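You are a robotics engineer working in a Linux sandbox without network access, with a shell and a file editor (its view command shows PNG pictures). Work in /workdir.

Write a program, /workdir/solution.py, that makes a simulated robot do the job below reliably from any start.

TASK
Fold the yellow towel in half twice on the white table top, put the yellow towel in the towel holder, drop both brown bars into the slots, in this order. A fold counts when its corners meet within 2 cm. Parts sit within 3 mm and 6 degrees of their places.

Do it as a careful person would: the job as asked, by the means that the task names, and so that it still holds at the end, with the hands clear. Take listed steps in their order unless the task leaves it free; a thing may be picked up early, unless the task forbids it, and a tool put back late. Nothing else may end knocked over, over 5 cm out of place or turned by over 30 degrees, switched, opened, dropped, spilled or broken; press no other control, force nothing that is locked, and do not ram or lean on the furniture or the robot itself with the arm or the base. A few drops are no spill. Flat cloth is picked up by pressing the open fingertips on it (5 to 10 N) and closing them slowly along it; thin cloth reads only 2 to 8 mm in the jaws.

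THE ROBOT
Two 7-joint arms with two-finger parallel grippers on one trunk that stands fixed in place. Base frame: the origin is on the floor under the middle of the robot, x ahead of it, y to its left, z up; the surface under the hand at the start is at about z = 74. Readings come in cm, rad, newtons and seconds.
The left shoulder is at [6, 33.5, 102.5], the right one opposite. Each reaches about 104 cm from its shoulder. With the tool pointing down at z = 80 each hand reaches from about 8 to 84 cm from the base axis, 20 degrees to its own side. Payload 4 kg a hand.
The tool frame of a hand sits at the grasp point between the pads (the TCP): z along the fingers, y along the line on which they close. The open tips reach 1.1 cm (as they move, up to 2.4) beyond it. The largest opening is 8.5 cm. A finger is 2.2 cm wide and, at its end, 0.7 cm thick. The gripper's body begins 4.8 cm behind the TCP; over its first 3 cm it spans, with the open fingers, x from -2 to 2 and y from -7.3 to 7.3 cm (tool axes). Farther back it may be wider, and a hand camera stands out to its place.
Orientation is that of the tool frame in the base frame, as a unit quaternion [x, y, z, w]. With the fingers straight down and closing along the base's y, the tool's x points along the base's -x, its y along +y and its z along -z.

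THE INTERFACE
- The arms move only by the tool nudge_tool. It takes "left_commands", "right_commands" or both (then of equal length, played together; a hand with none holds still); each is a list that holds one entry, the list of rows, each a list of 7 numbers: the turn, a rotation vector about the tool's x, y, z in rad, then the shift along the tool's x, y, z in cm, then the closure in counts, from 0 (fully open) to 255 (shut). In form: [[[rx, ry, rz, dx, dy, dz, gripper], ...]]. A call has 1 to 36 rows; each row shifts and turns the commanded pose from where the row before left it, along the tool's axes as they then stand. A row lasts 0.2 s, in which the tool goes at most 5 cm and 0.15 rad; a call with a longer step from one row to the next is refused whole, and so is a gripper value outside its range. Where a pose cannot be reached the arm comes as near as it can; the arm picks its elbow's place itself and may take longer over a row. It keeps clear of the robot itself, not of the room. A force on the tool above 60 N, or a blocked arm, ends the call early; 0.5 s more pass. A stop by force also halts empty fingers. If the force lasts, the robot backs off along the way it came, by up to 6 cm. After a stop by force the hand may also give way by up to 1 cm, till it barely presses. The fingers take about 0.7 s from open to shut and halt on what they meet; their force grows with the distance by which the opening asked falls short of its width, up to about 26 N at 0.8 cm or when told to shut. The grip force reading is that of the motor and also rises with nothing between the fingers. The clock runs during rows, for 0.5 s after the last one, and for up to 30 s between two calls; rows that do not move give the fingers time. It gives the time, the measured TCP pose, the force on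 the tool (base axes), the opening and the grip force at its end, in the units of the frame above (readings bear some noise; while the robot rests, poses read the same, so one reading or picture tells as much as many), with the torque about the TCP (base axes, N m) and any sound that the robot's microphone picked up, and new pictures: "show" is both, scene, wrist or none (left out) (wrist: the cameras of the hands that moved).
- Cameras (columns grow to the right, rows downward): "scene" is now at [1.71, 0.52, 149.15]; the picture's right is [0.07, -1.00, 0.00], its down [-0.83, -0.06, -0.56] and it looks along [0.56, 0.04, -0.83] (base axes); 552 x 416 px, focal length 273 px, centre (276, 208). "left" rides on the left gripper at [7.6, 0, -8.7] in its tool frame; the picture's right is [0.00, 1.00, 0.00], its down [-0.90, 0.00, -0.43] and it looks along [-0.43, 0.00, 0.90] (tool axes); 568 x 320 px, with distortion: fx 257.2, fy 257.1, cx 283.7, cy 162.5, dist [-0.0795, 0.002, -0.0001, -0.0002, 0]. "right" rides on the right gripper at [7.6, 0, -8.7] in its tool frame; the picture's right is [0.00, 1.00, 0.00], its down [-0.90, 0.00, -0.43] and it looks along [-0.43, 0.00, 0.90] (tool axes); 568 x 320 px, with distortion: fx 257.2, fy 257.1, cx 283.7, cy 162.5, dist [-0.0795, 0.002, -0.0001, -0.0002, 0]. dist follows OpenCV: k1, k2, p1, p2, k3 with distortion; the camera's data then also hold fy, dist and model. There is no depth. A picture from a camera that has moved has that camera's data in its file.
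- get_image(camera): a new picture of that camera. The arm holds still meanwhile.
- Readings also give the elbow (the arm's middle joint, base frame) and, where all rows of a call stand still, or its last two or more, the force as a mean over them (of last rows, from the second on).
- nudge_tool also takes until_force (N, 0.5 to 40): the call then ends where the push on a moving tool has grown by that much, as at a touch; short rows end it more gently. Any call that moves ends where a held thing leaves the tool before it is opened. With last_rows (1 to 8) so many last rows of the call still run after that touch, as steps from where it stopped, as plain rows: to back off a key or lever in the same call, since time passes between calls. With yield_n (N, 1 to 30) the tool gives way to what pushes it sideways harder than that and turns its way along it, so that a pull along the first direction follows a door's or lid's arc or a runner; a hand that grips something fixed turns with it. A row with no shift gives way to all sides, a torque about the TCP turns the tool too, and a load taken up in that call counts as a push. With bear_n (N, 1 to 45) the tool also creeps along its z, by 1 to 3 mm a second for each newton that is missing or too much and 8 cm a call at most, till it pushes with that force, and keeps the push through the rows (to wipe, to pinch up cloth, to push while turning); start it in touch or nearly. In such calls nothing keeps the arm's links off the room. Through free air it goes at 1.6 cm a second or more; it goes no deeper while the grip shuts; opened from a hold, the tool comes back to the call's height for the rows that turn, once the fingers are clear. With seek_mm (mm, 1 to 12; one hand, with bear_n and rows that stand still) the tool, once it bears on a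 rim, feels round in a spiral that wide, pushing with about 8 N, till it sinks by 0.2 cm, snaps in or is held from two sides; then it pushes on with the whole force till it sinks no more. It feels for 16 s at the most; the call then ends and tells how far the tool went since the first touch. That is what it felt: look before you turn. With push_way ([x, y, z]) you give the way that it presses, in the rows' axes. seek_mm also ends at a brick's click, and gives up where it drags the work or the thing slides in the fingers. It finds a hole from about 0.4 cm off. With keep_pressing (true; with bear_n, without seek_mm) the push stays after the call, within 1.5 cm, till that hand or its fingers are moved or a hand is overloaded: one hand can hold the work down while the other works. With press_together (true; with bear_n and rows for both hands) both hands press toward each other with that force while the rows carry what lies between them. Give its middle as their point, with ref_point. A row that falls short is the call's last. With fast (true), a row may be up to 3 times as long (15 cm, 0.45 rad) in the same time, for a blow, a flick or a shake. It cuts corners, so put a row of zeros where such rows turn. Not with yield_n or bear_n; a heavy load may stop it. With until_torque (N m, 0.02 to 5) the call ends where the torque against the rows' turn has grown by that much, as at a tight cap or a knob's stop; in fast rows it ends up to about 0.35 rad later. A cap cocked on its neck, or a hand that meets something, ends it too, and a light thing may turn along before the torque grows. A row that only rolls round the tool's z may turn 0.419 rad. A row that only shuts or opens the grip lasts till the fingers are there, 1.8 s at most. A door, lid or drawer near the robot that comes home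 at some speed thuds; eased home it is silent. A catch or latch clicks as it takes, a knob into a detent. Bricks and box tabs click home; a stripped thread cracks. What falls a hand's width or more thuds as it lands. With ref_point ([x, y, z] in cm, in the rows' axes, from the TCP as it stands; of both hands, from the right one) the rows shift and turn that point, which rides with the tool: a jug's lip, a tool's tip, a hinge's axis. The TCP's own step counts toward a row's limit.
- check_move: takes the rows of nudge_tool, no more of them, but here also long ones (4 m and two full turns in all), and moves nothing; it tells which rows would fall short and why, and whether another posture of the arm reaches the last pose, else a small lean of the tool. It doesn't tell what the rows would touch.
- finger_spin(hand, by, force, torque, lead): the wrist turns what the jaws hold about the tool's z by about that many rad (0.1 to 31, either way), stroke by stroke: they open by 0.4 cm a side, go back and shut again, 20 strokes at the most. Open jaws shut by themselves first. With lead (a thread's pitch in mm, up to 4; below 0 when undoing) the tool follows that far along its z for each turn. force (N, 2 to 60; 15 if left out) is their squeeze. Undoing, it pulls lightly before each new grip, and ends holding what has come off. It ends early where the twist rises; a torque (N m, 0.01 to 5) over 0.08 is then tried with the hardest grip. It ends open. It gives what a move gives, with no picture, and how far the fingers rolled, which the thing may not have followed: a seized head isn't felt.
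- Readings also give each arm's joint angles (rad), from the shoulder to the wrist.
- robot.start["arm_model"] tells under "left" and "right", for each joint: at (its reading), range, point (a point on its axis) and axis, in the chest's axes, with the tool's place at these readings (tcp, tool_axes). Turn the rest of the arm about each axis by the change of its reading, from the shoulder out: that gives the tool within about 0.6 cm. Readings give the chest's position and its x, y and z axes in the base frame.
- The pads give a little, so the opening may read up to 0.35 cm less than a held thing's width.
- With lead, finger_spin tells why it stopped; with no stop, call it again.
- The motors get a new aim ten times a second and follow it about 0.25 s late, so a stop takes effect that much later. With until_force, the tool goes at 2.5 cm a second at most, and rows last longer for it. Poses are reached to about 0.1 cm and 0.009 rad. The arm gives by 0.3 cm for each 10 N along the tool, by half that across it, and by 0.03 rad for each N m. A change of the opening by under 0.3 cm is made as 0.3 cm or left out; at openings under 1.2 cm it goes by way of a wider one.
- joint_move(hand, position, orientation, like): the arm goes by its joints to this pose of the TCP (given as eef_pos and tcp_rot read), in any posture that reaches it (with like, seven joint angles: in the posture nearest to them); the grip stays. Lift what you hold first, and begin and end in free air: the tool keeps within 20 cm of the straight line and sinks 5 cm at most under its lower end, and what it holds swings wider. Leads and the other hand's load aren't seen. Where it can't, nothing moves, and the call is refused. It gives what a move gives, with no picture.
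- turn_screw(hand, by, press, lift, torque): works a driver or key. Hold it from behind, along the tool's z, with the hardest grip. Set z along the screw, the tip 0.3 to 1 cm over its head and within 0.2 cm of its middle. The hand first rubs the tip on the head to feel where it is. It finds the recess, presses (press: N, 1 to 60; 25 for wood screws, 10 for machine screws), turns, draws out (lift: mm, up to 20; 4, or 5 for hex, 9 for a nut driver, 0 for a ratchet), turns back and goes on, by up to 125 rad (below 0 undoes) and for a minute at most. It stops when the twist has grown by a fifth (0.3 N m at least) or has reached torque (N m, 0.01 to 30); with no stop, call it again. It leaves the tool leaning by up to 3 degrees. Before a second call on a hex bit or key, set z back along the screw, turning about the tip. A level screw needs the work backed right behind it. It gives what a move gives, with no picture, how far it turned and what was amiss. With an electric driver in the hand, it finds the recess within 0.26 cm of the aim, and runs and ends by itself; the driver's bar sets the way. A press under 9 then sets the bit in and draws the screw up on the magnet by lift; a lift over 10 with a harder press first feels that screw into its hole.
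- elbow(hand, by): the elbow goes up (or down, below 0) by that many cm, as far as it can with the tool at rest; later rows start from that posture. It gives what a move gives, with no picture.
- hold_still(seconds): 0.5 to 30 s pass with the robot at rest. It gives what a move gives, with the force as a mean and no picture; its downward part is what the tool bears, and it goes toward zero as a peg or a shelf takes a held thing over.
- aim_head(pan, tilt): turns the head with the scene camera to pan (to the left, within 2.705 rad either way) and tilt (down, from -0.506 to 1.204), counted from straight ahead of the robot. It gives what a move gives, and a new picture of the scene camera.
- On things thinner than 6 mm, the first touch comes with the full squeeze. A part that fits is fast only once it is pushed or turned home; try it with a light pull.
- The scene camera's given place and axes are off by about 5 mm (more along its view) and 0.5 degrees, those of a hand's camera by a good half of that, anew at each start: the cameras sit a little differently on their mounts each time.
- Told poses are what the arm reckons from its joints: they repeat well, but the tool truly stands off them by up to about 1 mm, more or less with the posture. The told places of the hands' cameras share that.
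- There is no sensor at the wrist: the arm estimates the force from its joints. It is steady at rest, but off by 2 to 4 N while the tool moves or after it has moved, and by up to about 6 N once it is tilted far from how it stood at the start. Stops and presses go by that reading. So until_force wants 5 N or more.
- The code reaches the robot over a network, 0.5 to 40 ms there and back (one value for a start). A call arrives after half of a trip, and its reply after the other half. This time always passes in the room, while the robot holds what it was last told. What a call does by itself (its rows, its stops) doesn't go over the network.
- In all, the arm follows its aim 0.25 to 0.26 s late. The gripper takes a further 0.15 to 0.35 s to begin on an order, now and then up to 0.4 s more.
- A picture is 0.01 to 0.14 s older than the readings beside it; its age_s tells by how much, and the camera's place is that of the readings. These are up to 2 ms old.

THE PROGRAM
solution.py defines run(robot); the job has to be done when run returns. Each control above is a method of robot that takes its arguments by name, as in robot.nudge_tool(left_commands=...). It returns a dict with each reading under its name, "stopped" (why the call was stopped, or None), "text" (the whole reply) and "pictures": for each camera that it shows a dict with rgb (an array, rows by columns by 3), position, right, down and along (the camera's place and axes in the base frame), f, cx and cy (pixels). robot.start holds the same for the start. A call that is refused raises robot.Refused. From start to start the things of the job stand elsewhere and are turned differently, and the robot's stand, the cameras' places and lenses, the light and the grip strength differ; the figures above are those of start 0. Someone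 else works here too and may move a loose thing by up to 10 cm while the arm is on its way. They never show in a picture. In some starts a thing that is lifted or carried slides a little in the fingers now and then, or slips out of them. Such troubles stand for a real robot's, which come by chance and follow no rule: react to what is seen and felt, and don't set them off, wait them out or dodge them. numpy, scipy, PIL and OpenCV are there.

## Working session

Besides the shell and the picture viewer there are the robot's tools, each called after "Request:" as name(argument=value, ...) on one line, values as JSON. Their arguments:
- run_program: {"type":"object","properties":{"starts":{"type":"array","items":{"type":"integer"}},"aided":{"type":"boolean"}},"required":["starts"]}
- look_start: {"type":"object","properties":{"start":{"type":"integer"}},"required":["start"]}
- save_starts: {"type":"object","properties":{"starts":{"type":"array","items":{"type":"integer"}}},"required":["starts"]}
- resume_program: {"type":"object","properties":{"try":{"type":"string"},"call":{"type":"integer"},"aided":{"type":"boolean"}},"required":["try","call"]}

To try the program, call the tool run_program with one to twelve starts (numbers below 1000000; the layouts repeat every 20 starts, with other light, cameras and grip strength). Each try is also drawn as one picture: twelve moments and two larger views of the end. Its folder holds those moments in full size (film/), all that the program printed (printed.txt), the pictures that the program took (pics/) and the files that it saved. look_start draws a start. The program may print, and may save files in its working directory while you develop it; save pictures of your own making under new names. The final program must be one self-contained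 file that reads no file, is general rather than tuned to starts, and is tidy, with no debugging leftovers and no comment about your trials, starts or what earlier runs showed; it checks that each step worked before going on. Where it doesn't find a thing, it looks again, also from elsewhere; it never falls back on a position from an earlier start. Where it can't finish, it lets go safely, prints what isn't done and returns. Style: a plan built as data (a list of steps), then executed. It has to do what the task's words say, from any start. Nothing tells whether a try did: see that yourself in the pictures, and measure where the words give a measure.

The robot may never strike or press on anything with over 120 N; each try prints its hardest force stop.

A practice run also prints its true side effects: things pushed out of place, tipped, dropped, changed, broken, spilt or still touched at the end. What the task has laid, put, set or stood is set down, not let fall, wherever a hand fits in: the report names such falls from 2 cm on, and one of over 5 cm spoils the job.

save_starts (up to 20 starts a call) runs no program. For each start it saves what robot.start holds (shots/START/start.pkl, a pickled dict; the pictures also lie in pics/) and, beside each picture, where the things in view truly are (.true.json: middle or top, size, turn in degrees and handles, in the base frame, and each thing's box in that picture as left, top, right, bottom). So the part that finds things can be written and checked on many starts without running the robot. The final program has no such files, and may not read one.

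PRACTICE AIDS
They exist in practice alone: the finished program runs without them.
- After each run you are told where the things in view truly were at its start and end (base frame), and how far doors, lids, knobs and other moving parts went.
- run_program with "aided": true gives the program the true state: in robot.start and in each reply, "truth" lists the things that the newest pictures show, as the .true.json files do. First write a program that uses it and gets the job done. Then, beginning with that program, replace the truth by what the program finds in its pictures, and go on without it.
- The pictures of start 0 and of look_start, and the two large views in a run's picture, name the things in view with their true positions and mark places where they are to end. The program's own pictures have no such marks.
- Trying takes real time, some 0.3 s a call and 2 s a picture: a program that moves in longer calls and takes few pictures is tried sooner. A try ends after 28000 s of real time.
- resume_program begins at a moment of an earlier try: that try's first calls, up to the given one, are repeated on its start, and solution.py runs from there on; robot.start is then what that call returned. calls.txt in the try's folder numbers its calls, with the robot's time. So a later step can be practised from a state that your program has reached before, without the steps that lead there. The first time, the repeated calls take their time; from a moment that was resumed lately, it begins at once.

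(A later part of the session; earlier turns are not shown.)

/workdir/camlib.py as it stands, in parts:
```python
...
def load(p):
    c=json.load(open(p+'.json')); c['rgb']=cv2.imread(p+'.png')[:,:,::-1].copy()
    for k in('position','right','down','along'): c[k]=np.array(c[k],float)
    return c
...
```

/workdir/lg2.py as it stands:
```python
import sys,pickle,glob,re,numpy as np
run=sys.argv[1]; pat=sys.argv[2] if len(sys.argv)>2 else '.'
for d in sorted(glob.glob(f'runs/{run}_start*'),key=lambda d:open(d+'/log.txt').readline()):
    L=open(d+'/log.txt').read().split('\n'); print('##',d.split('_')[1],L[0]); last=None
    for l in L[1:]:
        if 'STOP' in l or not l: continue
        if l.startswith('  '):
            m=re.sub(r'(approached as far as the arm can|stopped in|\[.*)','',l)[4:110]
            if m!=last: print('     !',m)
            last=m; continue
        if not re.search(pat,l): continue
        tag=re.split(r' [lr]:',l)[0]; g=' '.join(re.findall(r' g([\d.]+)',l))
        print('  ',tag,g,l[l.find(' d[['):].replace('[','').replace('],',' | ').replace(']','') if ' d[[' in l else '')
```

```bash
cd /workdir && ls runs | tail -30; python3 lg2.py 011 "closed|laid|up|spread|end" | head -300
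```

```text
009_start0
009_start1
009_start10
009_start12
009_start14
009_start19
009_start2
009_start3
009_start4
009_start5
009_start6
009_start7
010_start11
010_start12
010_start14
010_start15
010_start5
010_start6
011_start0
011_start1
011_start10
011_start11
011_start12
011_start14
011_start15
011_start19
011_start3
011_start5
011_start6
011_start7
## start1 a 4.4 4.9 [39.  30.5 77. ]
   closed 0.28 0.25  d1.8,-38.3,0.0 | -27.7,-39.6,0.0 | -29.9,-1.7,0.0 M48.4 top75.7
   F1 laid 0.25 0.25  d0.3,0.1,-0.1 | 0.3,-29.4,-0.1 | 0.0,-29.9,0.1 M30.0 top76.0
   F1 up 3.56 3.53 
   closed 0.39 0.48  d0.3,0.2,-0.1 | -0.1,-26.3,-0.1 | -0.4,-26.6,0.1 M26.8 top76.0
   F2 laid 0.39 0.53  d0.4,0.2,-0.2 | 0.4,-0.4,-0.4 | -0.1,-1.1,-0.5 M1.4 top76.1
   F2 up 3.53 3.53  d0.3,0.1,-0.1 | 0.3,-0.5,-0.3 | -0.2,-1.1,-0.4 M1.3 top75.6
     ! idth 14.80
   closed 0.45 0.76  d-0.1,0.1,-0.2 | -0.2,0.0,-0.3 | -0.6,-0.5,-0.5 M0.9 top76.7
   T1 laid 0.45 0.67  d-0.2,0.0,-0.2 | -0.7,-0.5,-0.3 | -0.9,-0.4,-0.5 M1.1 top77.7
   spread 4.68 4.68  d-0.1,-0.1,-0.2 | -0.5,-0.4,-0.3 | -0.7,-0.3,-0.5 M0.9 top76.2
   T1 up 4.56 4.51  d-0.2,0.0,-0.2 | -0.6,-0.4,-0.3 | -0.8,-0.3,-0.5 M1.0 top76.1
     ! idth 13.70
   closed 0.59 1.12  d0.0,0.4,-0.2 | -0.6,0.0,-0.4 | -0.8,0.1,-0.6 M1.0 top76.9
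     ! tuck -10 -> 32
   T2 laid 0.53 1.04  d-0.2,0.3,-0.2 | -0.4,0.2,-0.4 | -0.7,0.0,-0.5 M0.9 top79.0
   spread 4.68 4.59  d0.0,0.2,-0.2 | -0.3,0.0,-0.4 | -0.6,-0.3,-0.5 M0.8 top77.4
   T2 up 4.56 4.45  d-0.1,0.2,-0.2 | -0.4,0.0,-0.4 | -0.7,-0.2,-0.5 M0.9 top77.3
   end 8.51 8.51  d-0.1,0.2,-0.2 | -0.4,0.0,-0.4 | -0.7,-0.2,-0.5 M0.9 top77.3
## start7 a 4.4 4.9 [54.  25.5 77. ]
     !  right hand out of reach, : row 7 (row 7: joint 6, 7 at its end (1 is at the shoulder); short by 0.4 cm an
     !  right hand out of reach, : row 1 (row 1: joint 6, 7 at its end (1 is at the shoulder); short by 0.7 cm an
     !  right hand out of reach, : row 1 (row 1: joint 6, 7 at its end (1 is at the shoulder); short by 1.1 cm an
     !  right hand out of reach, : row 1 (row 1: joint 6, 7 at its end (1 is at the shoulder); short by 1.5 cm an
   closed 0.0 0.0  d-1.2,-41.7,0.0 | -30.5,-40.6,0.0 | -29.2,0.8,0.0 M50.9 top75.0
     !  right hand out of reach, : row 1 (row 1: joint 6, 7 at its end (1 is at the shoulder); short by 0.9 cm an
     !  right hand out of reach, : row 1 (row 1: joint 6, 7 at its end (1 is at the shoulder); short by 1.0 cm an
## start0 a 4.4 4.9 [59.  35.5 77. ]
   closed 0.0 0.4  d-3.5,-40.6,0.0 | -32.8,-36.4,0.0 | -30.0,0.7,0.0 M49.1 top75.5
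   F1 laid 0.0 0.24  d10.8,-17.6,0.0 | 4.0,-27.0,0.2 | 0.3,-17.9,1.7 M27.3 top79.3
   F1 up 3.48 3.56 
   closed 0.0 0.2  d10.7,-17.2,0.0 | 3.8,-26.3,0.1 | 0.5,-16.8,1.9 M26.6 top79.3
   F2 laid 0.0 0.2  d8.3,-14.7,0.0 | 12.6,-23.7,0.0 | -5.3,-15.2,0.7 M26.8 top78.9
   F2 up 3.48 3.52  d8.3,-14.7,0.0 | 12.6,-23.7,0.0 | -5.3,-15.0,0.7 M26.8 top79.0
     ! idth 20.05
   closed 0.29 0.53  d7.6,-14.3,-0.1 | 12.9,-21.3,-0.1 | -5.6,-12.6,0.2 M24.9 top78.3
   T1 laid 0.15 0.48  d4.6,0.6,-0.8 | 23.2,-4.7,-0.8 | 6.4,-7.2,0.1 M23.7 top79.7
   spread 4.8 4.64  d4.0,1.5,-1.4 | 23.0,-3.1,-1.4 | 5.6,-6.1,-0.5 M23.3 top78.6
   T1 up 4.6 4.55  d4.7,1.3,-1.4 | 23.5,-3.2,-1.4 | 6.1,-6.2,-0.5 M23.8 top78.7
     ! idth 13.07
   closed 0.77 0.53  d3.2,4.0,-4.1 | 21.0,-0.6,-3.5 | 5.4,-3.0,-3.6 M21.3 top78.4
   T2 laid 0.33 0.44  d6.7,-0.7,-5.8 | 23.5,-1.9,-5.8 | 5.3,-0.7,-5.7 M24.3 top80.7
   spread 4.69 4.84  d6.4,1.0,-5.9 | 23.8,-1.8,-5.9 | 4.4,0.7,-5.9 M24.6 top80.8
   T2 up 4.55 4.55  d6.3,-0.1,-5.5 | 23.7,-3.1,-5.5 | 4.2,-0.5,-5.5 M24.5 top80.4
   end 8.51 8.51  d6.3,-0.1,-5.5 | 23.7,-3.1,-5.5 | 4.2,-0.5,-5.5 M24.5 top80.4
## start5 a 5 4.9 [49.  40.5 77. ]
   closed 0.25 0.25  d-1.4,-38.3,0.0 | -30.9,-35.5,0.0 | -30.0,-0.8,0.0 M47.2 top75.9
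   F1 laid 0.25 0.25  d0.6,0.0,-0.1 | 2.0,-29.6,-0.1 | 2.3,-29.8,0.0 M29.9 top76.6
   F1 up 3.55 3.51 
   closed 0.36 0.4  d0.6,0.2,-0.1 | 1.2,-26.2,-0.1 | 1.4,-26.4,0.0 M26.6 top76.3
   F2 laid 0.36 0.44  d0.7,0.1,-0.1 | -0.1,-0.3,-0.4 | -0.5,-0.8,-0.5 M1.6 top76.5
   F2 up 3.55 3.51  d0.7,0.0,-0.1 | -0.1,-0.4,-0.4 | -0.5,-0.9,-0.5 M1.6 top77.2
     ! idth 14.74
   closed 0.29 0.97  d0.7,1.0,-0.1 | -0.4,0.6,-0.4 | -0.8,0.1,-0.5 M1.8 top76.9
   T1 laid 0.29 0.4  d1.2,1.6,-0.2 | -1.9,0.3,-0.2 | -2.4,0.9,-0.4 M3.7 top77.9
   spread 4.64 4.67  d1.2,1.5,0.0 | -2.5,-0.4,-0.1 | -2.6,2.1,-0.3 M4.2 top77.1
   T1 up 4.6 4.56  d1.3,1.5,0.1 | -2.5,-0.4,-0.1 | -2.5,2.1,-0.3 M4.3 top77.1
     ! idth 12.43
   closed 0.97 1.01  d1.3,1.7,0.0 | -2.6,0.4,-0.1 | -3.0,3.1,-0.3 M4.5 top77.5
   T2 laid 0.32 0.97  d1.1,1.1,1.2 | -3.9,0.9,0.0 | -1.6,1.0,-0.3 M5.1 top79.5
   spread 4.56 4.71  d1.3,1.4,0.0 | -4.1,0.7,-0.3 | -2.0,1.2,-0.3 M5.5 top77.8
   T2 up 4.52 4.52  d1.2,1.4,0.0 | -4.1,0.6,-0.4 | -2.0,1.1,-0.4 M5.4 top77.9
   end 8.51 8.51  d1.2,1.4,0.0 | -4.1,0.6,-0.4 | -2.0,1.1,-0.4 M5.4 top77.9
## start3 a 5 4.9 [54.  40.5 77. ]
   closed 0.0 0.24  d3.4,-40.9,0.0 | -26.1,-40.7,0.0 | -29.4,-5.6,0.0 M48.3 top76.0
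   F1 laid 0.0 0.24  d7.0,-17.6,0.0 | 3.8,-20.0,0.0 | -4.1,-12.8,5.6 M20.4 top79.8
   F1 up 3.52 3.52 
     !  left hand out of reach, : row 6 (row 6: the arm would meet the other arm; short by 1.0 cm and 0.0 rad)
   closed 0.0 0.64  d6.8,-17.3,0.0 | 4.1,-19.6,0.1 | -3.3,-13.0,3.5 M20.0 top78.6
     !  left hand out of reach, : row 1 (row 1: the arm would meet the other arm; short by 0.6 cm and 0.0 rad)
   F2 laid 0.0 0.48  d-0.2,2.5,0.1 | 12.8,-2.1,-0.4 | 7.2,-12.0,0.7 M16.3 top78.9
   F2 up 3.48 3.48  d-0.2,2.5,0.2 | 12.9,-2.1,-0.4 | 5.7,-12.3,-0.1 M15.9 top78.0
     ! idth 7.39
   closed 0.0 0.0  d-0.3,2.4,0.2 | 14.2,-2.7,-0.3 | 6.1,-11.0,-0.3 M15.4 top77.7
   T1 laid 0.0 0.0  d-0.3,2.4,0.1 | 14.2,-2.7,-0.4 | 6.1,-11.0,-0.4 M15.4 top77.8
   spread 4.32 4.72  d-0.3,2.4,0.1 | 14.2,-3.0,-0.4 | 5.8,-10.7,-0.5 M15.5 top78.0
   T1 up 4.6 4.6  d-0.3,2.4,0.1 | 14.3,-3.0,-0.5 | 5.8,-10.7,-0.5 M15.6 top78.0
     ! idth 6.73
   closed 0.0 0.0  d-0.5,2.2,0.1 | 13.9,-3.3,-0.3 | 5.6,-11.3,-0.3 M15.4 top77.8
   T2 laid 0.0 0.0  d-0.5,2.2,0.1 | 14.0,-3.3,-0.3 | 5.6,-11.3,-0.2 M15.5 top77.8
   spread 3.72 4.52  d-0.5,2.2,0.1 | 14.0,-3.3,-0.3 | 5.6,-11.3,-0.2 M15.5 top77.8
   T2 up 4.56 4.6  d-0.5,2.2,0.1 | 14.0,-3.3,-0.3 | 5.6,-11.3,-0.2 M15.5 top77.8
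   end 8.52 8.48  d-0.5,2.2,0.1 | 14.0,-3.3,-0.3 | 5.6,-11.3,-0.2 M15.5 top77.8
## start14 a 5 8.5 [49.  35.5 77. ]
   closed 0.29 0.29  d-6.5,-38.0,0.0 | -35.3,-31.1,0.0 | -29.8,3.0,0.0 M47.2 top75.7
   F1 laid 0.24 0.29  d0.5,0.2,-0.1 | 1.8,-29.4,-0.1 | 2.4,-29.8,0.0 M30.1 top76.5
   F1 up 3.55 3.48 
   closed 0.4 1.03  d0.6,0.7,-0.2 | 0.9,-22.3,-0.2 | 1.4,-22.6,-0.1 M23.3 top77.5
   F2 laid 0.4 1.03  d9.6,6.3,-0.2 | 15.8,4.4,-0.2 | -0.5,0.8,-0.2 M16.7 top77.7
   F2 up 3.52 3.52  d9.6,6.1,-0.2 | 15.9,4.1,-0.2 | -0.4,0.5,-0.2 M16.7 top77.7
     ! idth 14.22
   closed 0.36 1.08  d8.4,6.7,-0.2 | 17.1,6.5,-0.2 | -1.7,0.4,-0.2 M19.8 top78.8
   T1 laid 0.29 1.08  d12.6,5.1,-0.2 | 16.3,1.2,-0.2 | -0.4,1.6,-0.2 M16.7 top77.9
   spread 4.68 4.68  d12.8,7.0,-0.2 | 16.4,2.9,-0.2 | -0.2,1.0,-0.2 M16.7 top77.3
   T1 up 4.56 4.56  d12.9,7.1,-0.3 | 16.5,3.0,-0.3 | -0.2,0.9,-0.3 M16.8 top77.3
     ! idth 11.09
   closed 0.55 1.03  d12.8,7.4,-0.2 | 16.1,4.5,-0.2 | -0.2,1.1,-0.2 M16.7 top76.9
   T2 laid 0.32 1.03  d11.1,-2.1,-0.1 | 15.9,-3.4,-0.9 | 1.1,-0.5,-1.1 M16.3 top80.0
   spread 4.63 4.84  d10.4,-0.4,1.0 | 15.3,-0.9,0.1 | 0.6,0.9,-0.1 M15.3 top79.6
   T2 up 4.51 4.6  d10.5,-0.2,1.0 | 15.5,-0.7,0.1 | 0.6,0.8,-0.1 M15.5 top79.6
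   end 8.52 8.52  d10.5,-0.2,1.0 | 15.5,-0.7,0.1 | 0.6,0.8,-0.1 M15.5 top79.6
## start12 b 4.4 4.9 [54.  40.5 77. ]
   closed 0.29 0.29  d-0.7,-38.3,0.0 | -30.3,-37.6,0.0 | -30.0,0.2,0.0 M48.4 top75.8
   F1 laid 0.29 0.29  d0.3,0.0,-0.2 | 0.2,-29.6,-0.2 | -0.2,-29.9,0.0 M29.9 top76.1
   F1 up 3.49 3.49 
   closed 0.29 0.47  d0.2,0.1,-0.1 | 0.1,-26.4,-0.1 | -0.1,-26.8,0.1 M26.9 top76.2
   F2 laid 0.29 0.5  d0.3,0.0,-0.2 | -0.3,-0.5,-0.3 | -0.1,-1.0,-0.5 M1.1 top76.2
   F2 up 3.49 3.53  d0.3,0.0,-0.2 | -0.3,-0.6,-0.3 | -0.1,-1.1,-0.5 M1.2 top75.6
     ! idth 14.90
   closed 0.58 1.19  d0.4,0.4,-0.1 | -0.3,-0.2,-0.3 | -0.3,-0.7,-0.5 M1.4 top77.6
   T1 laid 0.58 1.12  d0.5,0.4,-0.2 | 0.0,0.2,-0.4 | -0.3,-1.4,-0.5 M2.0 top79.2
   spread 8.39 8.5  d0.2,0.0,-0.2 | -0.3,-0.4,-0.4 | -0.5,-1.9,-0.5 M2.0 top76.6
   T1 up 8.28 8.35  d0.3,-0.1,-0.1 | -0.3,-0.4,-0.4 | -0.4,-2.0,-0.4 M2.1 top76.7
     ! idth 12.24
   closed 0.4 1.12  d0.2,-0.1,-0.2 | -0.4,-0.4,-0.4 | -0.6,-2.0,-0.5 M2.1 top77.6
   T2 laid 0.4 1.08  d0.2,-0.2,-0.1 | -0.4,-0.6,-0.3 | 3.1,-0.4,-0.3 M3.5 top79.9
   spread 8.53 8.17  d0.2,-0.1,-0.1 | -1.1,-0.8,-0.3 | 2.0,-1.3,-0.3 M3.1 top77.9
   T2 up 8.32 8.28  d0.2,-0.1,-0.1 | -1.1,-0.8,-0.3 | 2.0,-1.3,-0.3 M3.1 top77.9
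   end 8.32 8.28  d0.2,-0.1,-0.1 | -1.1,-0.8,-0.3 | 2.0,-1.3,-0.3 M3.1 top77.9
## start6 b 5 8.5 [49.  35.5 77. ]
   closed 0.25 0.28  d-1.2,-38.2,0.0 | -30.7,-35.6,0.0 | -30.0,-0.8,0.0 M47.2 top76.1
   F1 laid 0.25 0.28  d0.4,0.4,-0.2 | 1.7,-29.1,-0.2 | 2.3,-29.9,-0.1 M30.4 top76.8
   F1 up 3.55 3.45 
   closed 0.35 0.4  d0.7,1.4,-0.1 | 1.0,-23.2,-0.1 | 1.4,-23.6,0.0 M25.0 top77.2
   F2 laid 0.35 0.45  d0.7,1.5,-0.5 | -0.7,-0.5,-0.6 | -0.8,-1.0,-0.7 M2.9 top77.7
   F2 up 3.48 3.52  d0.7,1.5,-0.5 | -0.7,-0.6,-0.6 | -0.8,-1.1,-0.7 M3.0 top75.7
     ! idth 14.65
   closed 0.85 0.85  d0.8,1.9,-0.4 | -0.8,-0.2,-0.4 | -0.9,-0.5,-0.6 M2.9 top77.6
   T1 laid 0.75 0.8  d0.7,1.8,-0.4 | -0.3,-0.1,-0.4 | 0.1,-0.1,-0.6 M2.1 top79.1
   spread 8.47 8.45  d0.8,1.8,-0.5 | -0.2,-0.2,-0.5 | 0.1,-0.2,-0.7 M2.2 top77.1
   T1 up 8.32 8.35  d0.9,1.7,-0.4 | -0.1,-0.2,-0.4 | 0.2,-0.2,-0.6 M2.1 top77.3
     ! idth 11.00
   closed 0.95 1.07  d0.8,2.3,-0.3 | -0.3,0.4,-0.5 | 0.1,0.5,-0.6 M2.5 top77.4
   T2 laid 0.88 1.05  d1.6,0.9,2.5 | 0.1,0.9,0.1 | 0.4,0.7,-0.5 M3.2 top79.9
   spread 8.45 8.2  d1.6,2.6,1.0 | 0.1,1.2,-0.4 | 0.4,0.9,-0.6 M3.2 top77.9
   T2 up 8.32 8.32  d1.5,2.7,0.5 | 0.1,1.1,-0.3 | 0.4,0.8,-0.5 M3.1 top78.1
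   end 8.32 8.32  d1.5,2.7,0.5 | 0.1,1.1,-0.3 | 0.4,0.8,-0.5 M3.1 top78.1
## start15 c 4.4 8.5 [49.  40.5 77. ]
   closed 0.23 0.3  d-1.0,-38.4,0.0 | -30.5,-37.1,0.0 | -30.0,-0.2,0.0 M48.0 top75.5
   F1 laid 0.23 0.3  d0.3,-0.4,-0.2 | 1.0,-30.1,-0.2 | 0.1,-30.0,-0.1 M30.1 top75.9
   F1 up 3.5 3.53 
   closed 0.34 0.68  d0.3,-0.4,-0.2 | 0.3,-23.3,-0.2 | -0.6,-22.3,-0.1 M23.3 top77.3
   F2 laid 0.42 0.49  d0.7,-0.1,-0.3 | 0.5,-0.3,-0.3 | -0.8,-2.3,-0.3 M2.7 top77.8
   F2 up 3.5 3.5  d0.7,-0.2,-0.4 | 0.5,-0.4,-0.4 | -0.8,-2.4,-0.4 M2.7 top76.4
     ! idth 15.28
   closed 0.61 1.03  d0.4,0.3,-0.1 | 0.2,0.2,-0.2 | -1.0,-1.7,-0.2 M2.4 top77.9
   T1 laid 0.57 0.8  d0.3,-0.1,-0.1 | 0.2,-0.2,-0.2 | -1.1,-1.9,-0.2 M2.3 top79.2
   spread 8.4 8.21  d0.4,-0.1,-0.1 | 0.3,-0.3,-0.2 | -1.0,-2.1,-0.2 M2.4 top76.6
   T1 up 8.28 8.36  d0.4,-0.1,-0.1 | 0.3,-0.3,-0.2 | -1.0,-2.0,-0.2 M2.4 top76.7
     ! idth 13.47
   closed 5.36 6.27  d0.4,-0.2,-0.1 | 0.3,-0.3,-0.2 | -1.1,-2.1,-0.2 M2.4 top77.5
   T2 laid 0.0 0.0  d0.4,-0.1,-0.1 | 0.3,-0.3,-0.2 | -1.0,-2.1,-0.2 M2.4 top77.6
   spread 8.47 8.13  d0.4,-0.1,-0.1 | 0.3,-0.3,-0.2 | -1.0,-2.1,-0.2 M2.4 top77.6
   T2 up 8.36 8.28  d0.4,-0.1,-0.1 | 0.3,-0.3,-0.2 | -1.0,-2.1,-0.2 M2.4 top77.6
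   end 8.36 8.28  d0.4,-0.1,-0.1 | 0.3,-0.3,-0.2 | -1.0,-2.1,-0.2 M2.4 top77.6
## start10 c 5 4.9 [49.  25.5 77. ]
   closed 0.24 0.24  d2.0,-38.1,0.0 | -27.5,-39.6,0.0 | -29.9,-1.6,0.0 M48.5 top75.9
   F1 laid 0.24 0.24  d0.7,0.1,-0.1 | 0.4,-29.5,-0.1 | 0.1,-30.0,0.1 M30.1 top76.0
   F1 up 3.55 3.52 
   closed 0.36 0.65  d1.0,0.9,-0.1 | 0.7,-25.5,-0.1 | 0.4,-25.9,0.1 M26.8 top76.2
   F2 laid 0.36 0.48  d1.6,1.4,0.2 | 1.5,1.1,-0.2 | 1.0,0.2,-0.3 M2.1 top76.3
   F2 up 3.48 3.55  d1.6,1.4,0.4 | 1.5,1.0,0.0 | 1.0,0.1,-0.1 M2.2 top75.8
     ! idth 14.24
   closed 0.84 1.03  d1.9,1.7,0.0 | 1.3,1.7,-0.3 | 0.9,1.0,-0.5 M2.5 top78.0
   T1 laid 0.68 1.0  d1.7,1.3,0.2 | 1.2,1.1,-0.1 | 0.9,1.2,-0.3 M2.1 top79.3
   spread 8.45 8.36  d1.8,1.4,0.5 | 1.2,1.1,0.2 | 1.0,1.3,0.0 M2.3 top77.5
   T1 up 8.32 8.32  d1.7,1.4,0.4 | 1.1,1.2,0.1 | 0.9,1.3,-0.1 M2.2 top77.7
     ! idth 8.86
   closed 0.68 1.27  d1.6,1.4,0.5 | 1.0,1.2,0.2 | 0.8,1.3,-0.1 M2.2 top78.0
     ! stopped  row 14 (left hand): the arm was blocked (upper arm on something outside); the commanded pose is n
   T2 laid 0.65 0.68  d1.3,1.3,-0.7 | 1.2,0.6,-1.6 | 2.3,-1.6,-3.2 M4.3 top84.1
   spread 8.32 8.36  d1.0,0.2,1.5 | 0.7,0.7,1.1 | 1.4,1.2,1.3 M2.3 top82.5
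   T2 up 8.36 8.32  d1.1,0.3,1.4 | 0.8,0.6,1.0 | 1.4,1.0,1.2 M2.1 top82.5
   end 8.36 8.32  d1.1,0.3,1.4 | 0.8,0.6,1.0 | 1.4,1.0,1.2 M2.1 top82.5
## start19 d 4.4 4.9 [54.  30.5 77. ]
   closed 0.25 0.25  d2.6,-38.1,0.0 | -26.9,-40.3,0.0 | -29.9,-2.1,0.0 M48.5 top75.9
   F1 laid 0.25 0.25  d0.6,-0.2,-0.1 | 0.9,-29.7,-0.1 | 0.0,-29.9,0.0 M29.9 top76.1
   F1 up 3.55 3.55 
   closed 0.36 0.51  d0.6,-0.1,-0.1 | 0.2,-26.7,-0.1 | -0.4,-26.8,0.1 M26.8 top76.0
   F2 laid 0.4 0.51  d0.6,-0.2,-0.2 | 0.7,-0.5,-0.4 | 0.0,-1.2,-0.5 M1.3 top76.1
   F2 up 3.48 3.51  d0.5,-0.2,-0.2 | 0.7,-0.5,-0.4 | 0.0,-1.2,-0.5 M1.3 top75.8
     ! idth 14.90
   closed 0.65 0.68  d1.0,1.2,-0.2 | 0.9,0.8,-0.4 | 0.2,0.3,-0.5 M1.6 top76.4
   T1 laid 0.61 0.51  d1.5,1.5,0.2 | 1.8,1.7,0.0 | 3.8,3.2,0.2 M5.0 top77.5
   spread 4.67 4.56  d1.4,1.4,0.2 | 1.5,1.3,0.1 | 3.5,3.0,0.1 M4.6 top76.8
   T1 up 4.6 4.52  d1.3,1.3,0.2 | 1.4,1.3,0.1 | 3.4,2.9,0.1 M4.5 top76.7
     ! idth 11.91
   closed 0.0 1.01  d1.3,1.4,0.2 | 1.4,1.3,0.0 | 3.2,3.1,0.1 M4.5 top77.2
     ! stopped  row 4 (left hand): the held thing left the tool; the commanded pose is now the measured one 
   T2 laid 0.0 0.76  d0.9,3.0,-2.1 | 0.3,3.0,-2.3 | 2.3,5.1,-0.9 M5.7 top81.0
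   spread 4.48 4.6  d0.6,3.6,-3.3 | 0.6,3.7,-3.4 | 2.0,6.1,-3.3 M7.2 top79.9
   T2 up 4.64 4.56  d0.6,3.6,-3.3 | 0.6,3.7,-3.4 | 2.0,6.1,-3.3 M7.2 top80.0
   end 8.51 8.51  d0.6,3.6,-3.3 | 0.6,3.7,-3.4 | 2.0,6.1,-3.3 M7.2 top80.0
## start11 d 5 4.9 [54.  35.5 77. ]
   closed 0.28 0.24  d-1.7,-38.3,0.0 | -31.2,-35.1,0.0 | -30.0,-0.8,0.0 M47.0 top76.1
   F1 laid 0.28 0.24  d0.4,-0.3,-0.2 | 1.9,-29.8,-0.2 | 2.2,-29.9,-0.1 M30.0 top76.2
   F1 up 3.56 3.56 
   closed 0.36 0.44  d0.4,-0.2,-0.2 | 0.8,-26.7,-0.2 | 1.1,-26.7,0.0 M26.7 top75.9
   F2 laid 0.36 0.44  d0.3,0.1,-0.1 | -0.4,-0.4,-0.5 | -0.9,-1.2,-0.6 M1.8 top76.5
   F2 up 3.52 3.56  d0.2,0.1,-0.2 | -0.5,-0.4,-0.6 | -0.9,-1.2,-0.7 M1.8 top76.2
     ! idth 14.82
   closed 0.6 0.52  d0.7,1.4,-0.3 | -0.2,1.2,-0.7 | -0.6,0.5,-0.8 M1.7 top76.8
   T1 laid 0.4 0.4  d0.8,1.7,-0.1 | 0.6,1.9,-0.4 | 1.4,3.7,-0.6 M4.0 top78.2
   spread 4.6 4.6  d0.8,1.5,-0.2 | 0.6,1.7,-0.5 | 1.4,3.5,-0.7 M3.8 top76.8
   T1 up 4.56 4.56  d0.8,1.5,-0.1 | 0.5,1.7,-0.5 | 1.3,3.4,-0.7 M3.7 top76.7
     ! idth 11.90
   closed 0.84 0.52  d0.8,1.4,-0.1 | 0.4,1.6,-0.4 | 1.3,3.6,-0.6 M3.9 top76.6
   T2 laid 0.36 0.44  d1.2,1.6,0.0 | 0.3,1.7,-0.3 | 1.4,0.2,-0.7 M2.0 top78.5
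   spread 4.56 4.76  d1.1,1.6,-0.2 | 0.4,1.8,-0.7 | 1.5,0.3,-0.7 M2.0 top77.1
   T2 up 4.52 4.6  d1.1,1.6,-0.2 | 0.4,1.7,-0.7 | 1.5,0.2,-0.7 M2.0 top77.2
   end 8.52 8.52  d1.1,1.6,-0.2 | 0.4,1.7,-0.7 | 1.5,0.2,-0.7 M2.0 top77.2
```

```bash
cd /workdir && ls runs/011_start1 runs/011_start1/pics | head -120 | tr '\n' ' '; cat runs/011_start1/calls.txt | cut -c1-150 | head -70
```

```text
runs/011_start1: calls.txt film film.png hist.pkl log.txt pics printed.txt solution.py  runs/011_start1/pics: 000_left.json 000_left.png 000_right.json 000_right.png 000_scene.json 000_scene.png 001_left.json 001_left.png 001_right.json 001_right.png 002_left.json 002_left.png 002_right.json 002_right.png 003_left.json 003_left.png 003_right.json 003_right.png 006_left.json 006_left.png 006_right.json 006_right.png 007_left.json 007_left.png 007_right.json 007_right.png 010_left.json 010_left.png 010_right.json 010_right.png 012_left.json 012_left.png 012_right.json 012_right.png 015_left.json 015_left.png 015_right.json 015_right.png 019_left.json 019_left.png 019_right.json 019_right.png 021_left.json 021_left.png 021_right.json 021_right.png 022_left.json 022_left.png 022_right.json 022_right.png 023_left.json 023_left.png 023_right.json 023_right.png 026_left.json 026_left.png 026_right.json 026_right.png 028_left.json 028_left.png 028_right.json 028_right.png 031_left.json 031_left.png 031_right.json 031_right.png 034_left.json 034_left.png 034_right.json 034_right.png 035_left.json 035_left.png 035_right.json 035_right.png 036_left.json 036_left.png 036_right.json 036_right.png 039_left.json 039_left.png 039_right.json 039_right.png 041_left.json 041_left.png 041_right.json 041_right.png 044_left.json 044_left.png 044_right.json 044_right.png 048_left.json 048_left.png 048_right.json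 048_right.png 050_left.json 050_left.png 050_right.json 050_right.png 054_left.json 054_left.png 054_right.json 054_right.png 055_left.json 055_left.png 055_right.json 055_right.png 056_left.json 056_left.png 056_right.json 1 1.9 s nudge_tool
2 4.9 s nudge_tool
3 7.9 s nudge_tool
4 9.6 s nudge_tool
5 11.2 s nudge_tool
6 12.9 s nudge_tool
7 15.0 s nudge_tool
8 22.7 s nudge_tool
9 25.2 s nudge_tool
10 30.2 s nudge_tool
11 37.7 s nudge_tool
12 39.2 s nudge_tool
13 41.1 s nudge_tool
14 43.0 s nudge_tool
15 45.1 s nudge_tool
16 46.3 s nudge_tool
17 48.2 s nudge_tool
18 50.3 s nudge_tool
19 53.6 s nudge_tool
20 56.1 s nudge_tool
21 60.2 s nudge_tool
22 66.5 s nudge_tool
23 68.0 s nudge_tool
24 69.9 s nudge_tool
25 71.3 s nudge_tool
26 73.1 s nudge_tool
27 75.2 s nudge_tool
28 79.7 s nudge_tool
29 82.2 s nudge_tool
30 86.3 s nudge_tool
31 90.5 s nudge_tool
32 91.6 s nudge_tool
33 93.1 s nudge_tool
34 97.6 s nudge_tool
35 99.5 s nudge_tool
36 100.9 s nudge_tool
37 104.2 s joint_move
38 105.2 s nudge_tool
39 107.3 s nudge_tool
40 109.0 s nudge_tool
41 111.7 s nudge_tool
42 115.2 s nudge_tool
43 117.7 s nudge_tool
44 120.3 s elbow
45 122.4 s nudge_tool
46 124.5 s nudge_tool
47 126.6 s nudge_tool
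48 130.7 s nudge_tool
49 131.8 s nudge_tool
50 133.3 s nudge_tool
51 142.0 s nudge_tool
52 143.9 s nudge_tool
53 146.9 s nudge_tool
54 148.6 s aim_head
```

```bash
cd /workdir && cat mont.py; python3 mont.py v/a.png 3 0.9 runs/011_start1/pics/026_right.png runs/011_start1/pics/028_right.png runs/011_start1/pics/031_right.png runs/011_start12/pics/026_right.png runs/011_start12/pics/028_right.png runs/011_start12/pics/031_right.png runs/011_start19/pics/026_right.png runs/011_start19/pics/028_right.png runs/011_start19/pics/031_right.png
```

```text
import sys,cv2,numpy as np
out=sys.argv[1]; cols=int(sys.argv[2]); sc=float(sys.argv[3]); fs=sys.argv[4:]
ims=[]
for f in fs:
    im=cv2.imread(f); im=cv2.resize(im,None,fx=sc,fy=sc,interpolation=cv2.INTER_CUBIC if sc>1 else cv2.INTER_AREA)
    cv2.putText(im,f.split('/')[-1],(3,14),0,0.5,(0,0,255),1); ims.append(im)
h=max(i.shape[0] for i in ims); w=max(i.shape[1] for i in ims)
rows=(len(ims)+cols-1)//cols
M=np.zeros((rows*h,cols*w,3),np.uint8)
for k,i in enumerate(ims): M[k//cols*h:k//cols*h+i.shape[0],k%cols*w:k%cols*w+i.shape[1]]=i
cv2.imwrite(out,M)
```

View /workdir/v/a.png

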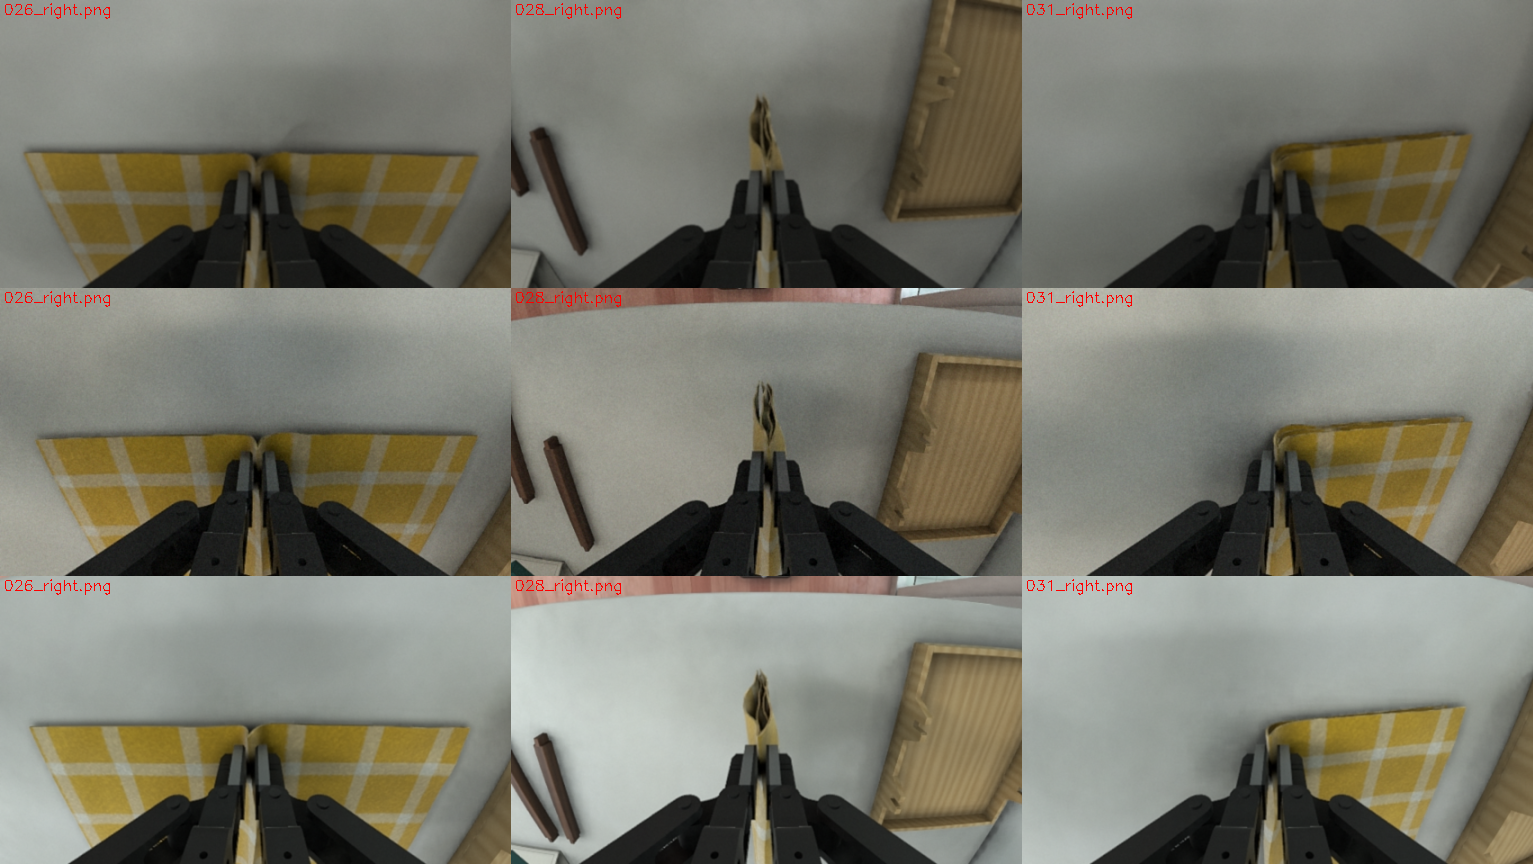

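```bash
cd /workdir && python3 mont.py v/a.png 3 0.9 runs/011_start1/pics/034_right.png runs/011_start1/pics/034_left.png runs/011_start1/pics/036_right.png runs/011_start12/pics/034_right.png runs/011_start12/pics/034_left.png runs/011_start12/pics/036_right.png runs/011_start5/pics/034_right.png runs/011_start5/pics/034_left.png runs/011_start5/pics/036_right.png
```

```text
(no output)
```

View /workdir/v/a.png

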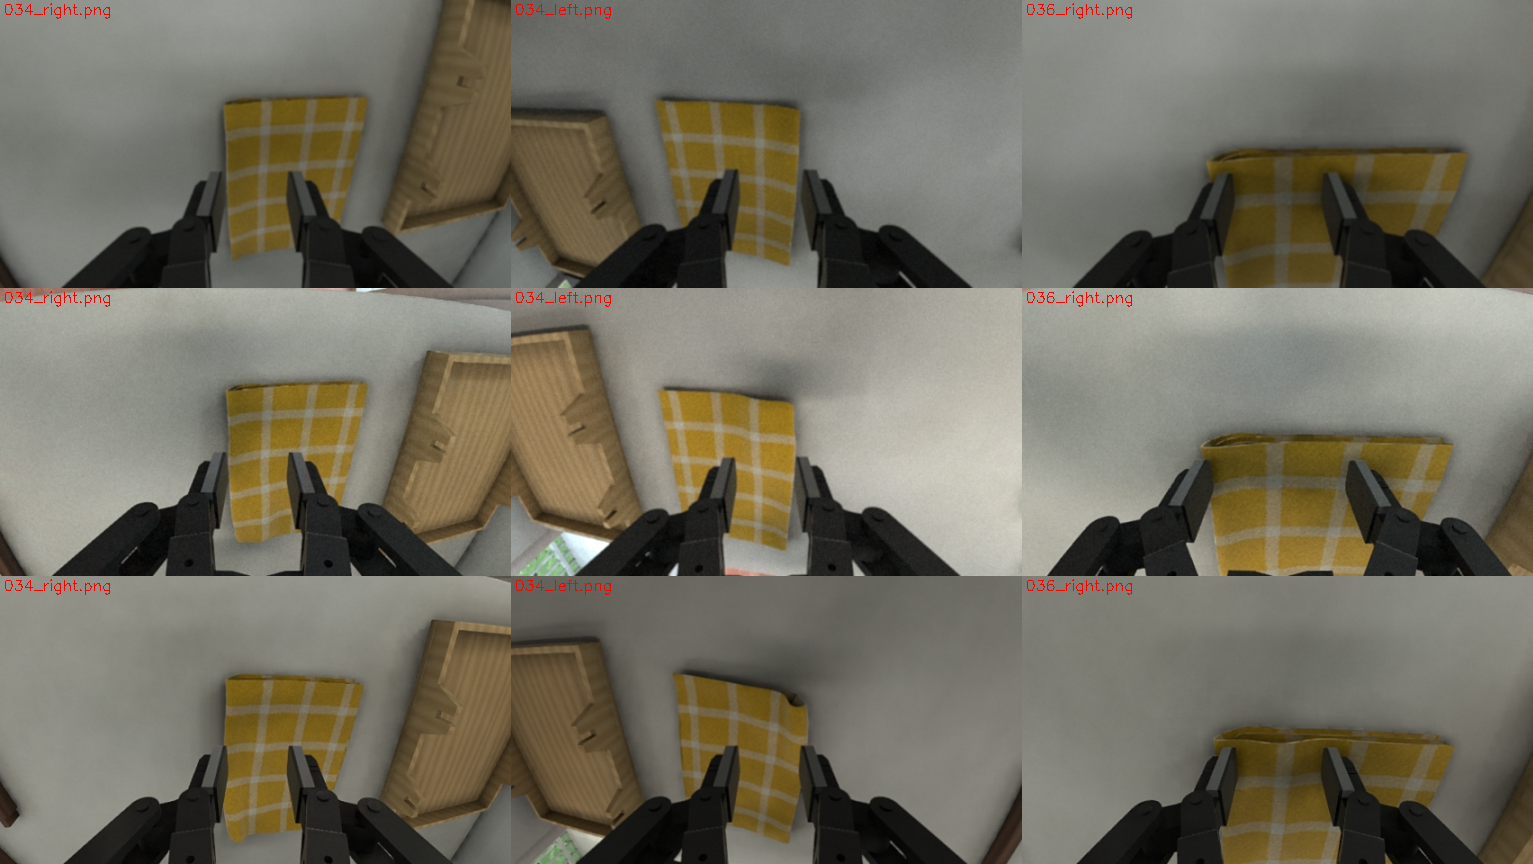

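```bash
cd /workdir && for s in 0 3 14 1 11; do grep -m1 closed runs/011_start$s/log.txt | cut -c1-130; done; python3 mont.py v/a.png 3 0.8 runs/011_start0/pics/007_left.png runs/011_start0/pics/010_left.png runs/011_start0/pics/010_right.png runs/011_start3/pics/007_left.png runs/011_start3/pics/010_left.png runs/011_start3/pics/010_right.png; python3 - <<'E'
import pickle,numpy as np
from scipy.spatial.transform import Rotation as Rot
for s in (0,3,14,1,11):
    h=pickle.load(open(f'/workdir/runs/011_start{s}/hist.pkl','rb'))
    r=[x for t,x in h if t=='closed'][0]
    print(s,r['left_force'],r['right_force'],np.round(Rot.from_quat(r['left_tcp_rot']).as_matrix()[:,2],2),r['left_joint angles'])
E
```

```text
closed l:[73.6 -1.6 74.2] g0.0 e14/-4 r:[47.1 -1.2 74.2] g0.4 e-16/-3 | [75.6 16.9 74.1] d[[-3.5,-40.6,0.0],[-32.8,-36.4,0.0],[-30
closed l:[74.   6.5 74.2] g0.0 e19/3 r:[48.1  2.  74.2] g0.24 e-12/2 | [72.2 24.8 74.1] d[[3.4,-40.9,0.0],[-26.1,-40.7,0.0],[-29.4
closed l:[68.3 -3.  74.2] g0.29 e15/10 r:[42.2  0.7 74.2] g0.29 e-14/-2 | [72.  15.8 74.1] d[[-6.5,-38.0,0.0],[-35.3,-31.1,0.0],[-
closed l:[56.5 -3.6 74.2] g0.28 e13/1 r:[30.3 -5.  74.2] g0.25 e-18/-10 | [57.4 15.7 74.1] d[[1.8,-38.3,0.0],[-27.7,-39.6,0.0],[-2
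closed l:[68.3 -1.6 74.2] g0.28 e12/-9 r:[42.1 -1.2 74.2] g0.24 e-16/-7 | [69.8 17.5 74.1] d[[-1.7,-38.3,0.0],[-31.2,-35.1,0.0],[-
0 [-0.5, 1.9, 6.1] [0.1, -1.4, 6.3] [ 0.15 -0.07 -0.99] [0.499, 1.267, 0.119, 0.56, -0.124, 1.155, -0.426]
3 [-3.2, 1.7, 6.6] [-1.6, 0.7, 7.3] [ 0.06 -0.02 -1.  ] [0.367, 1.272, -0.019, 0.538, 0.023, 1.264, -0.559]
14 [-1.8, 1.2, 7.5] [-0.5, -0.6, 7.4] [ 0.03 -0.03 -1.  ] [0.487, 1.272, -0.14, 0.546, 0.134, 1.288, -0.435]
1 [-0.2, 0.3, 7.0] [-1.5, 0.6, 5.6] [ 0.   -0.01 -1.  ] [0.625, 1.018, 0.005, 1.127, -0.009, 0.993, -0.679]
11 [0.0, 1.4, 6.8] [0.0, -0.2, 6.6] [ 0.02 -0.01 -1.  ] [0.553, 1.262, 0.197, 0.564, -0.194, 1.304, -0.435]
```

View /workdir/v/a.png

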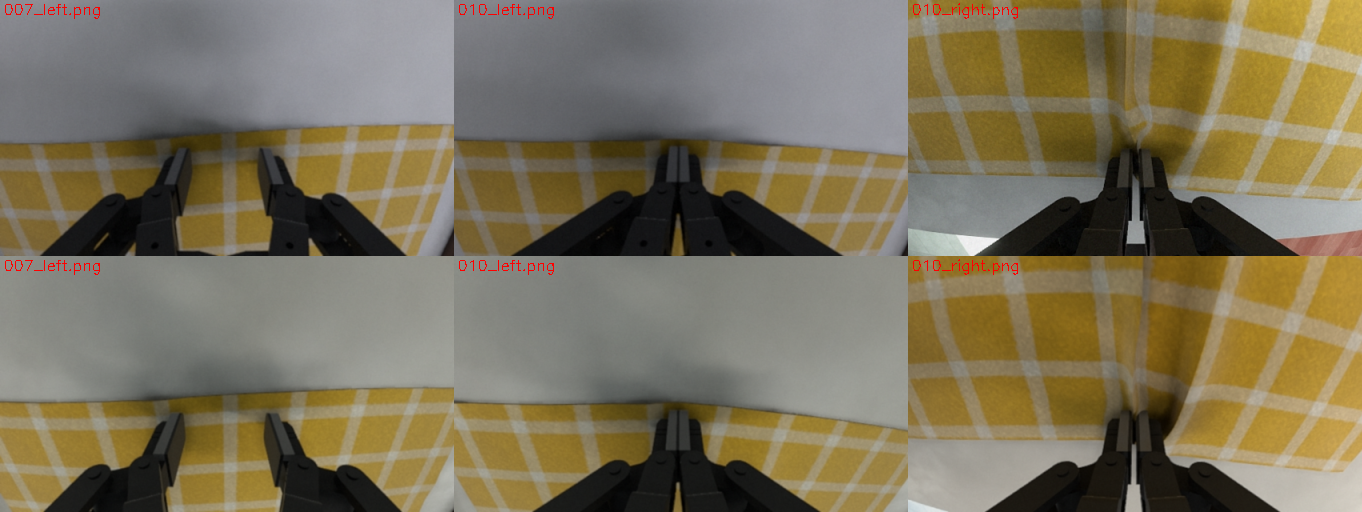

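```bash
cd /workdir && for s in 0 1 5 6 10 11 12 19; do echo "## $s $(head -1 runs/011_start$s/log.txt)"; sed -n '/T1 up/,$p' runs/011_start$s/log.txt | grep -v width | sed -E 's/ r:.*//; s/ +/ /g' | cut -c1-60 | tr '\n' ';'; echo; done
```

```text
## 0 a 4.4 4.9 [59.  35.5 77. ]
T1 up l:[66.2 4.6 83.2] g4.6 e24/53;swivel l:[66.5 12.4 91. ] g8.47 e15/-33;closed l:[62.6 7.9 74.3] g0.77 e17/-5;T2 lift l:[62.3 8. 94.4] g0.33 e23/9;T2 over l:[67.7 47.9 95. ] g0.33 e41/24;T2 laid l:[67.6 36.3 76.8] g0.33 e43/30;spread l:[67.7 33.2 74.6] g4.69 e41/29;T2 up l:[67.6 33. 84.1] g4.55 e40/29;end l:[63.9 27.5 93. ] g8.51 e40/30;
## 1 a 4.4 4.9 [39.  30.5 77. ]
T1 up l:[54.7 -0.4 83.4] g4.56 e15/3;swivel l:[55. 7.4 90.9] g8.51 e10/-33;closed l:[54.5 0.6 74.5] g0.59 e9/-16;T2 lift l:[54.3 0.7 94.4] g0.53 e15/-10; tuck -10 -> 32;T2 over l:[47.6 43. 95. ] g0.53 e41/18;T2 laid l:[47.6 31.2 76.7] g0.53 e42/24;spread l:[47.6 28.2 74.6] g4.68 e39/24;T2 up l:[47.5 28. 84.3] g4.56 e41/25;end l:[43.9 22.5 93. ] g8.51 e40/23;
## 5 a 5 4.9 [49.  40.5 77. ]
T1 up l:[58.6 9.4 83.6] g4.6 e24/15;swivel l:[59. 17.5 91. ] g8.51 e14/-33;closed l:[58.9 11. 74.3] g0.97 e16/-13;T2 lift l:[58.8 11.2 94.6] g0.32 e24/4;T2 over l:[57.5 52.9 95. ] g0.32 e42/12;T2 laid l:[57.7 41.3 76.8] g0.32 e44/17;spread l:[57.7 38.1 74.7] g4.56 e41/16;T2 up l:[57.7 38.2 84.4] g4.52 e41/16;end l:[54. 32.6 93. ] g8.51 e41/18;
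## 6 b 5 8.5 [49.  35.5 77. ]
T1 up l:[58.6 4.7 82.6] g8.32 e21/15;swivel l:[59. 12.4 91. ] g8.32 e13/-33;closed l:[58.9 5.5 74.4] g0.95 e14/-9;T2 lift l:[58.6 5.9 94.4] g0.88 e21/4;T2 over l:[57.6 47.9 94.9] g0.88 e41/15;T2 laid l:[57.5 38.2 76.8] g0.88 e44/21;spread l:[57.5 33.1 73.6] g8.45 e40/19;T2 up l:[57.6 33.2 83.5] g8.32 e40/19;end l:[53.9 27.5 93. ] g8.32 e39/20;
## 10 c 5 4.9 [49.  25.5 77. ]
T1 up l:[58.6 -3.5 82.5] g8.32 e13/4;swivel l:[59. 2.6 91. ] g8.32 e9/-35;closed l:[58.5 -7.7 74.3] g0.68 e13/15;T2 lift l:[58.5 -7.4 94.3] g0.65 e16/27;T2 over l:[57.6 37.7 95.1] g0.65 e36/16; stopped stopped in row 14 (left hand): the arm was blocked ;T2 laid l:[57.9 33.7 81. ] g0.65 e35/14; STOP stopped in row 14 (left hand): the arm was blocked (up;spread l:[57.9 29.2 73.5] g8.32 e31/13;T2 up l:[57.8 29. 83.2] g8.36 e32/13;end l:[54. 17.5 92.9] g8.36 e33/17;
## 11 d 5 4.9 [54.  35.5 77. ]
T1 up l:[61.1 2.6 83.6] g4.56 e20/18;swivel l:[61.5 12.5 91. ] g8.52 e12/-36;closed l:[61.9 1.8 74.5] g0.84 e16/1;T2 lift l:[61.8 1.8 94.5] g0.4 e20/14;T2 over l:[62.6 48.1 95. ] g0.36 e42/22;T2 laid l:[62.6 34.5 76.8] g0.36 e43/28;spread l:[62.7 31.2 74.7] g4.56 e41/27;T2 up l:[62.7 31.3 84.5] g4.52 e40/27;end l:[59. 27.5 92.9] g8.52 e41/28;
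## 12 b 4.4 4.9 [54.  40.5 77. ]
T1 up l:[61.1 9.7 82.5] g8.28 e25/19;swivel l:[61.5 17.6 91. ] g8.28 e15/-33;closed l:[61.5 8.9 74.2] g0.4 e21/5;T2 lift l:[61.4 9.3 94.4] g0.4 e28/24;T2 over l:[62.5 52.9 95.1] g0.4 e46/26;T2 laid l:[62.6 43.2 76.8] g0.4 e49/32;spread l:[62.8 38.1 73.4] g8.53 e46/30;T2 up l:[62.7 38.1 83.2] g8.32 e46/31;end l:[59. 32.4 93. ] g8.32 e44/31;
## 19 d 4.4 4.9 [54.  30.5 77. ]
T1 up l:[61.1 -2.3 83.7] g4.6 e15/15;swivel l:[61.5 7.5 91.1] g8.47 e12/-33;closed l:[61.2 -4.7 74.4] g0.0 e14/8; stopped stopped in row 4 (left hand): the held thing left t;T2 lift l:[60.8 -4.7 80.1] g0.0 e14/8; STOP stopped in row 4 (left hand): the held thing left the ;T2 over l:[62.6 43. 95. ] g0.0 e42/29;T2 laid l:[62.6 29.5 76.8] g0.0 e42/34;spread l:[62.6 26.3 74.4] g4.48 e40/33;T2 up l:[62.6 26.2 84.2] g4.64 e40/34;end l:[59. 22.6 93. ] g8.51 e40/35;
```

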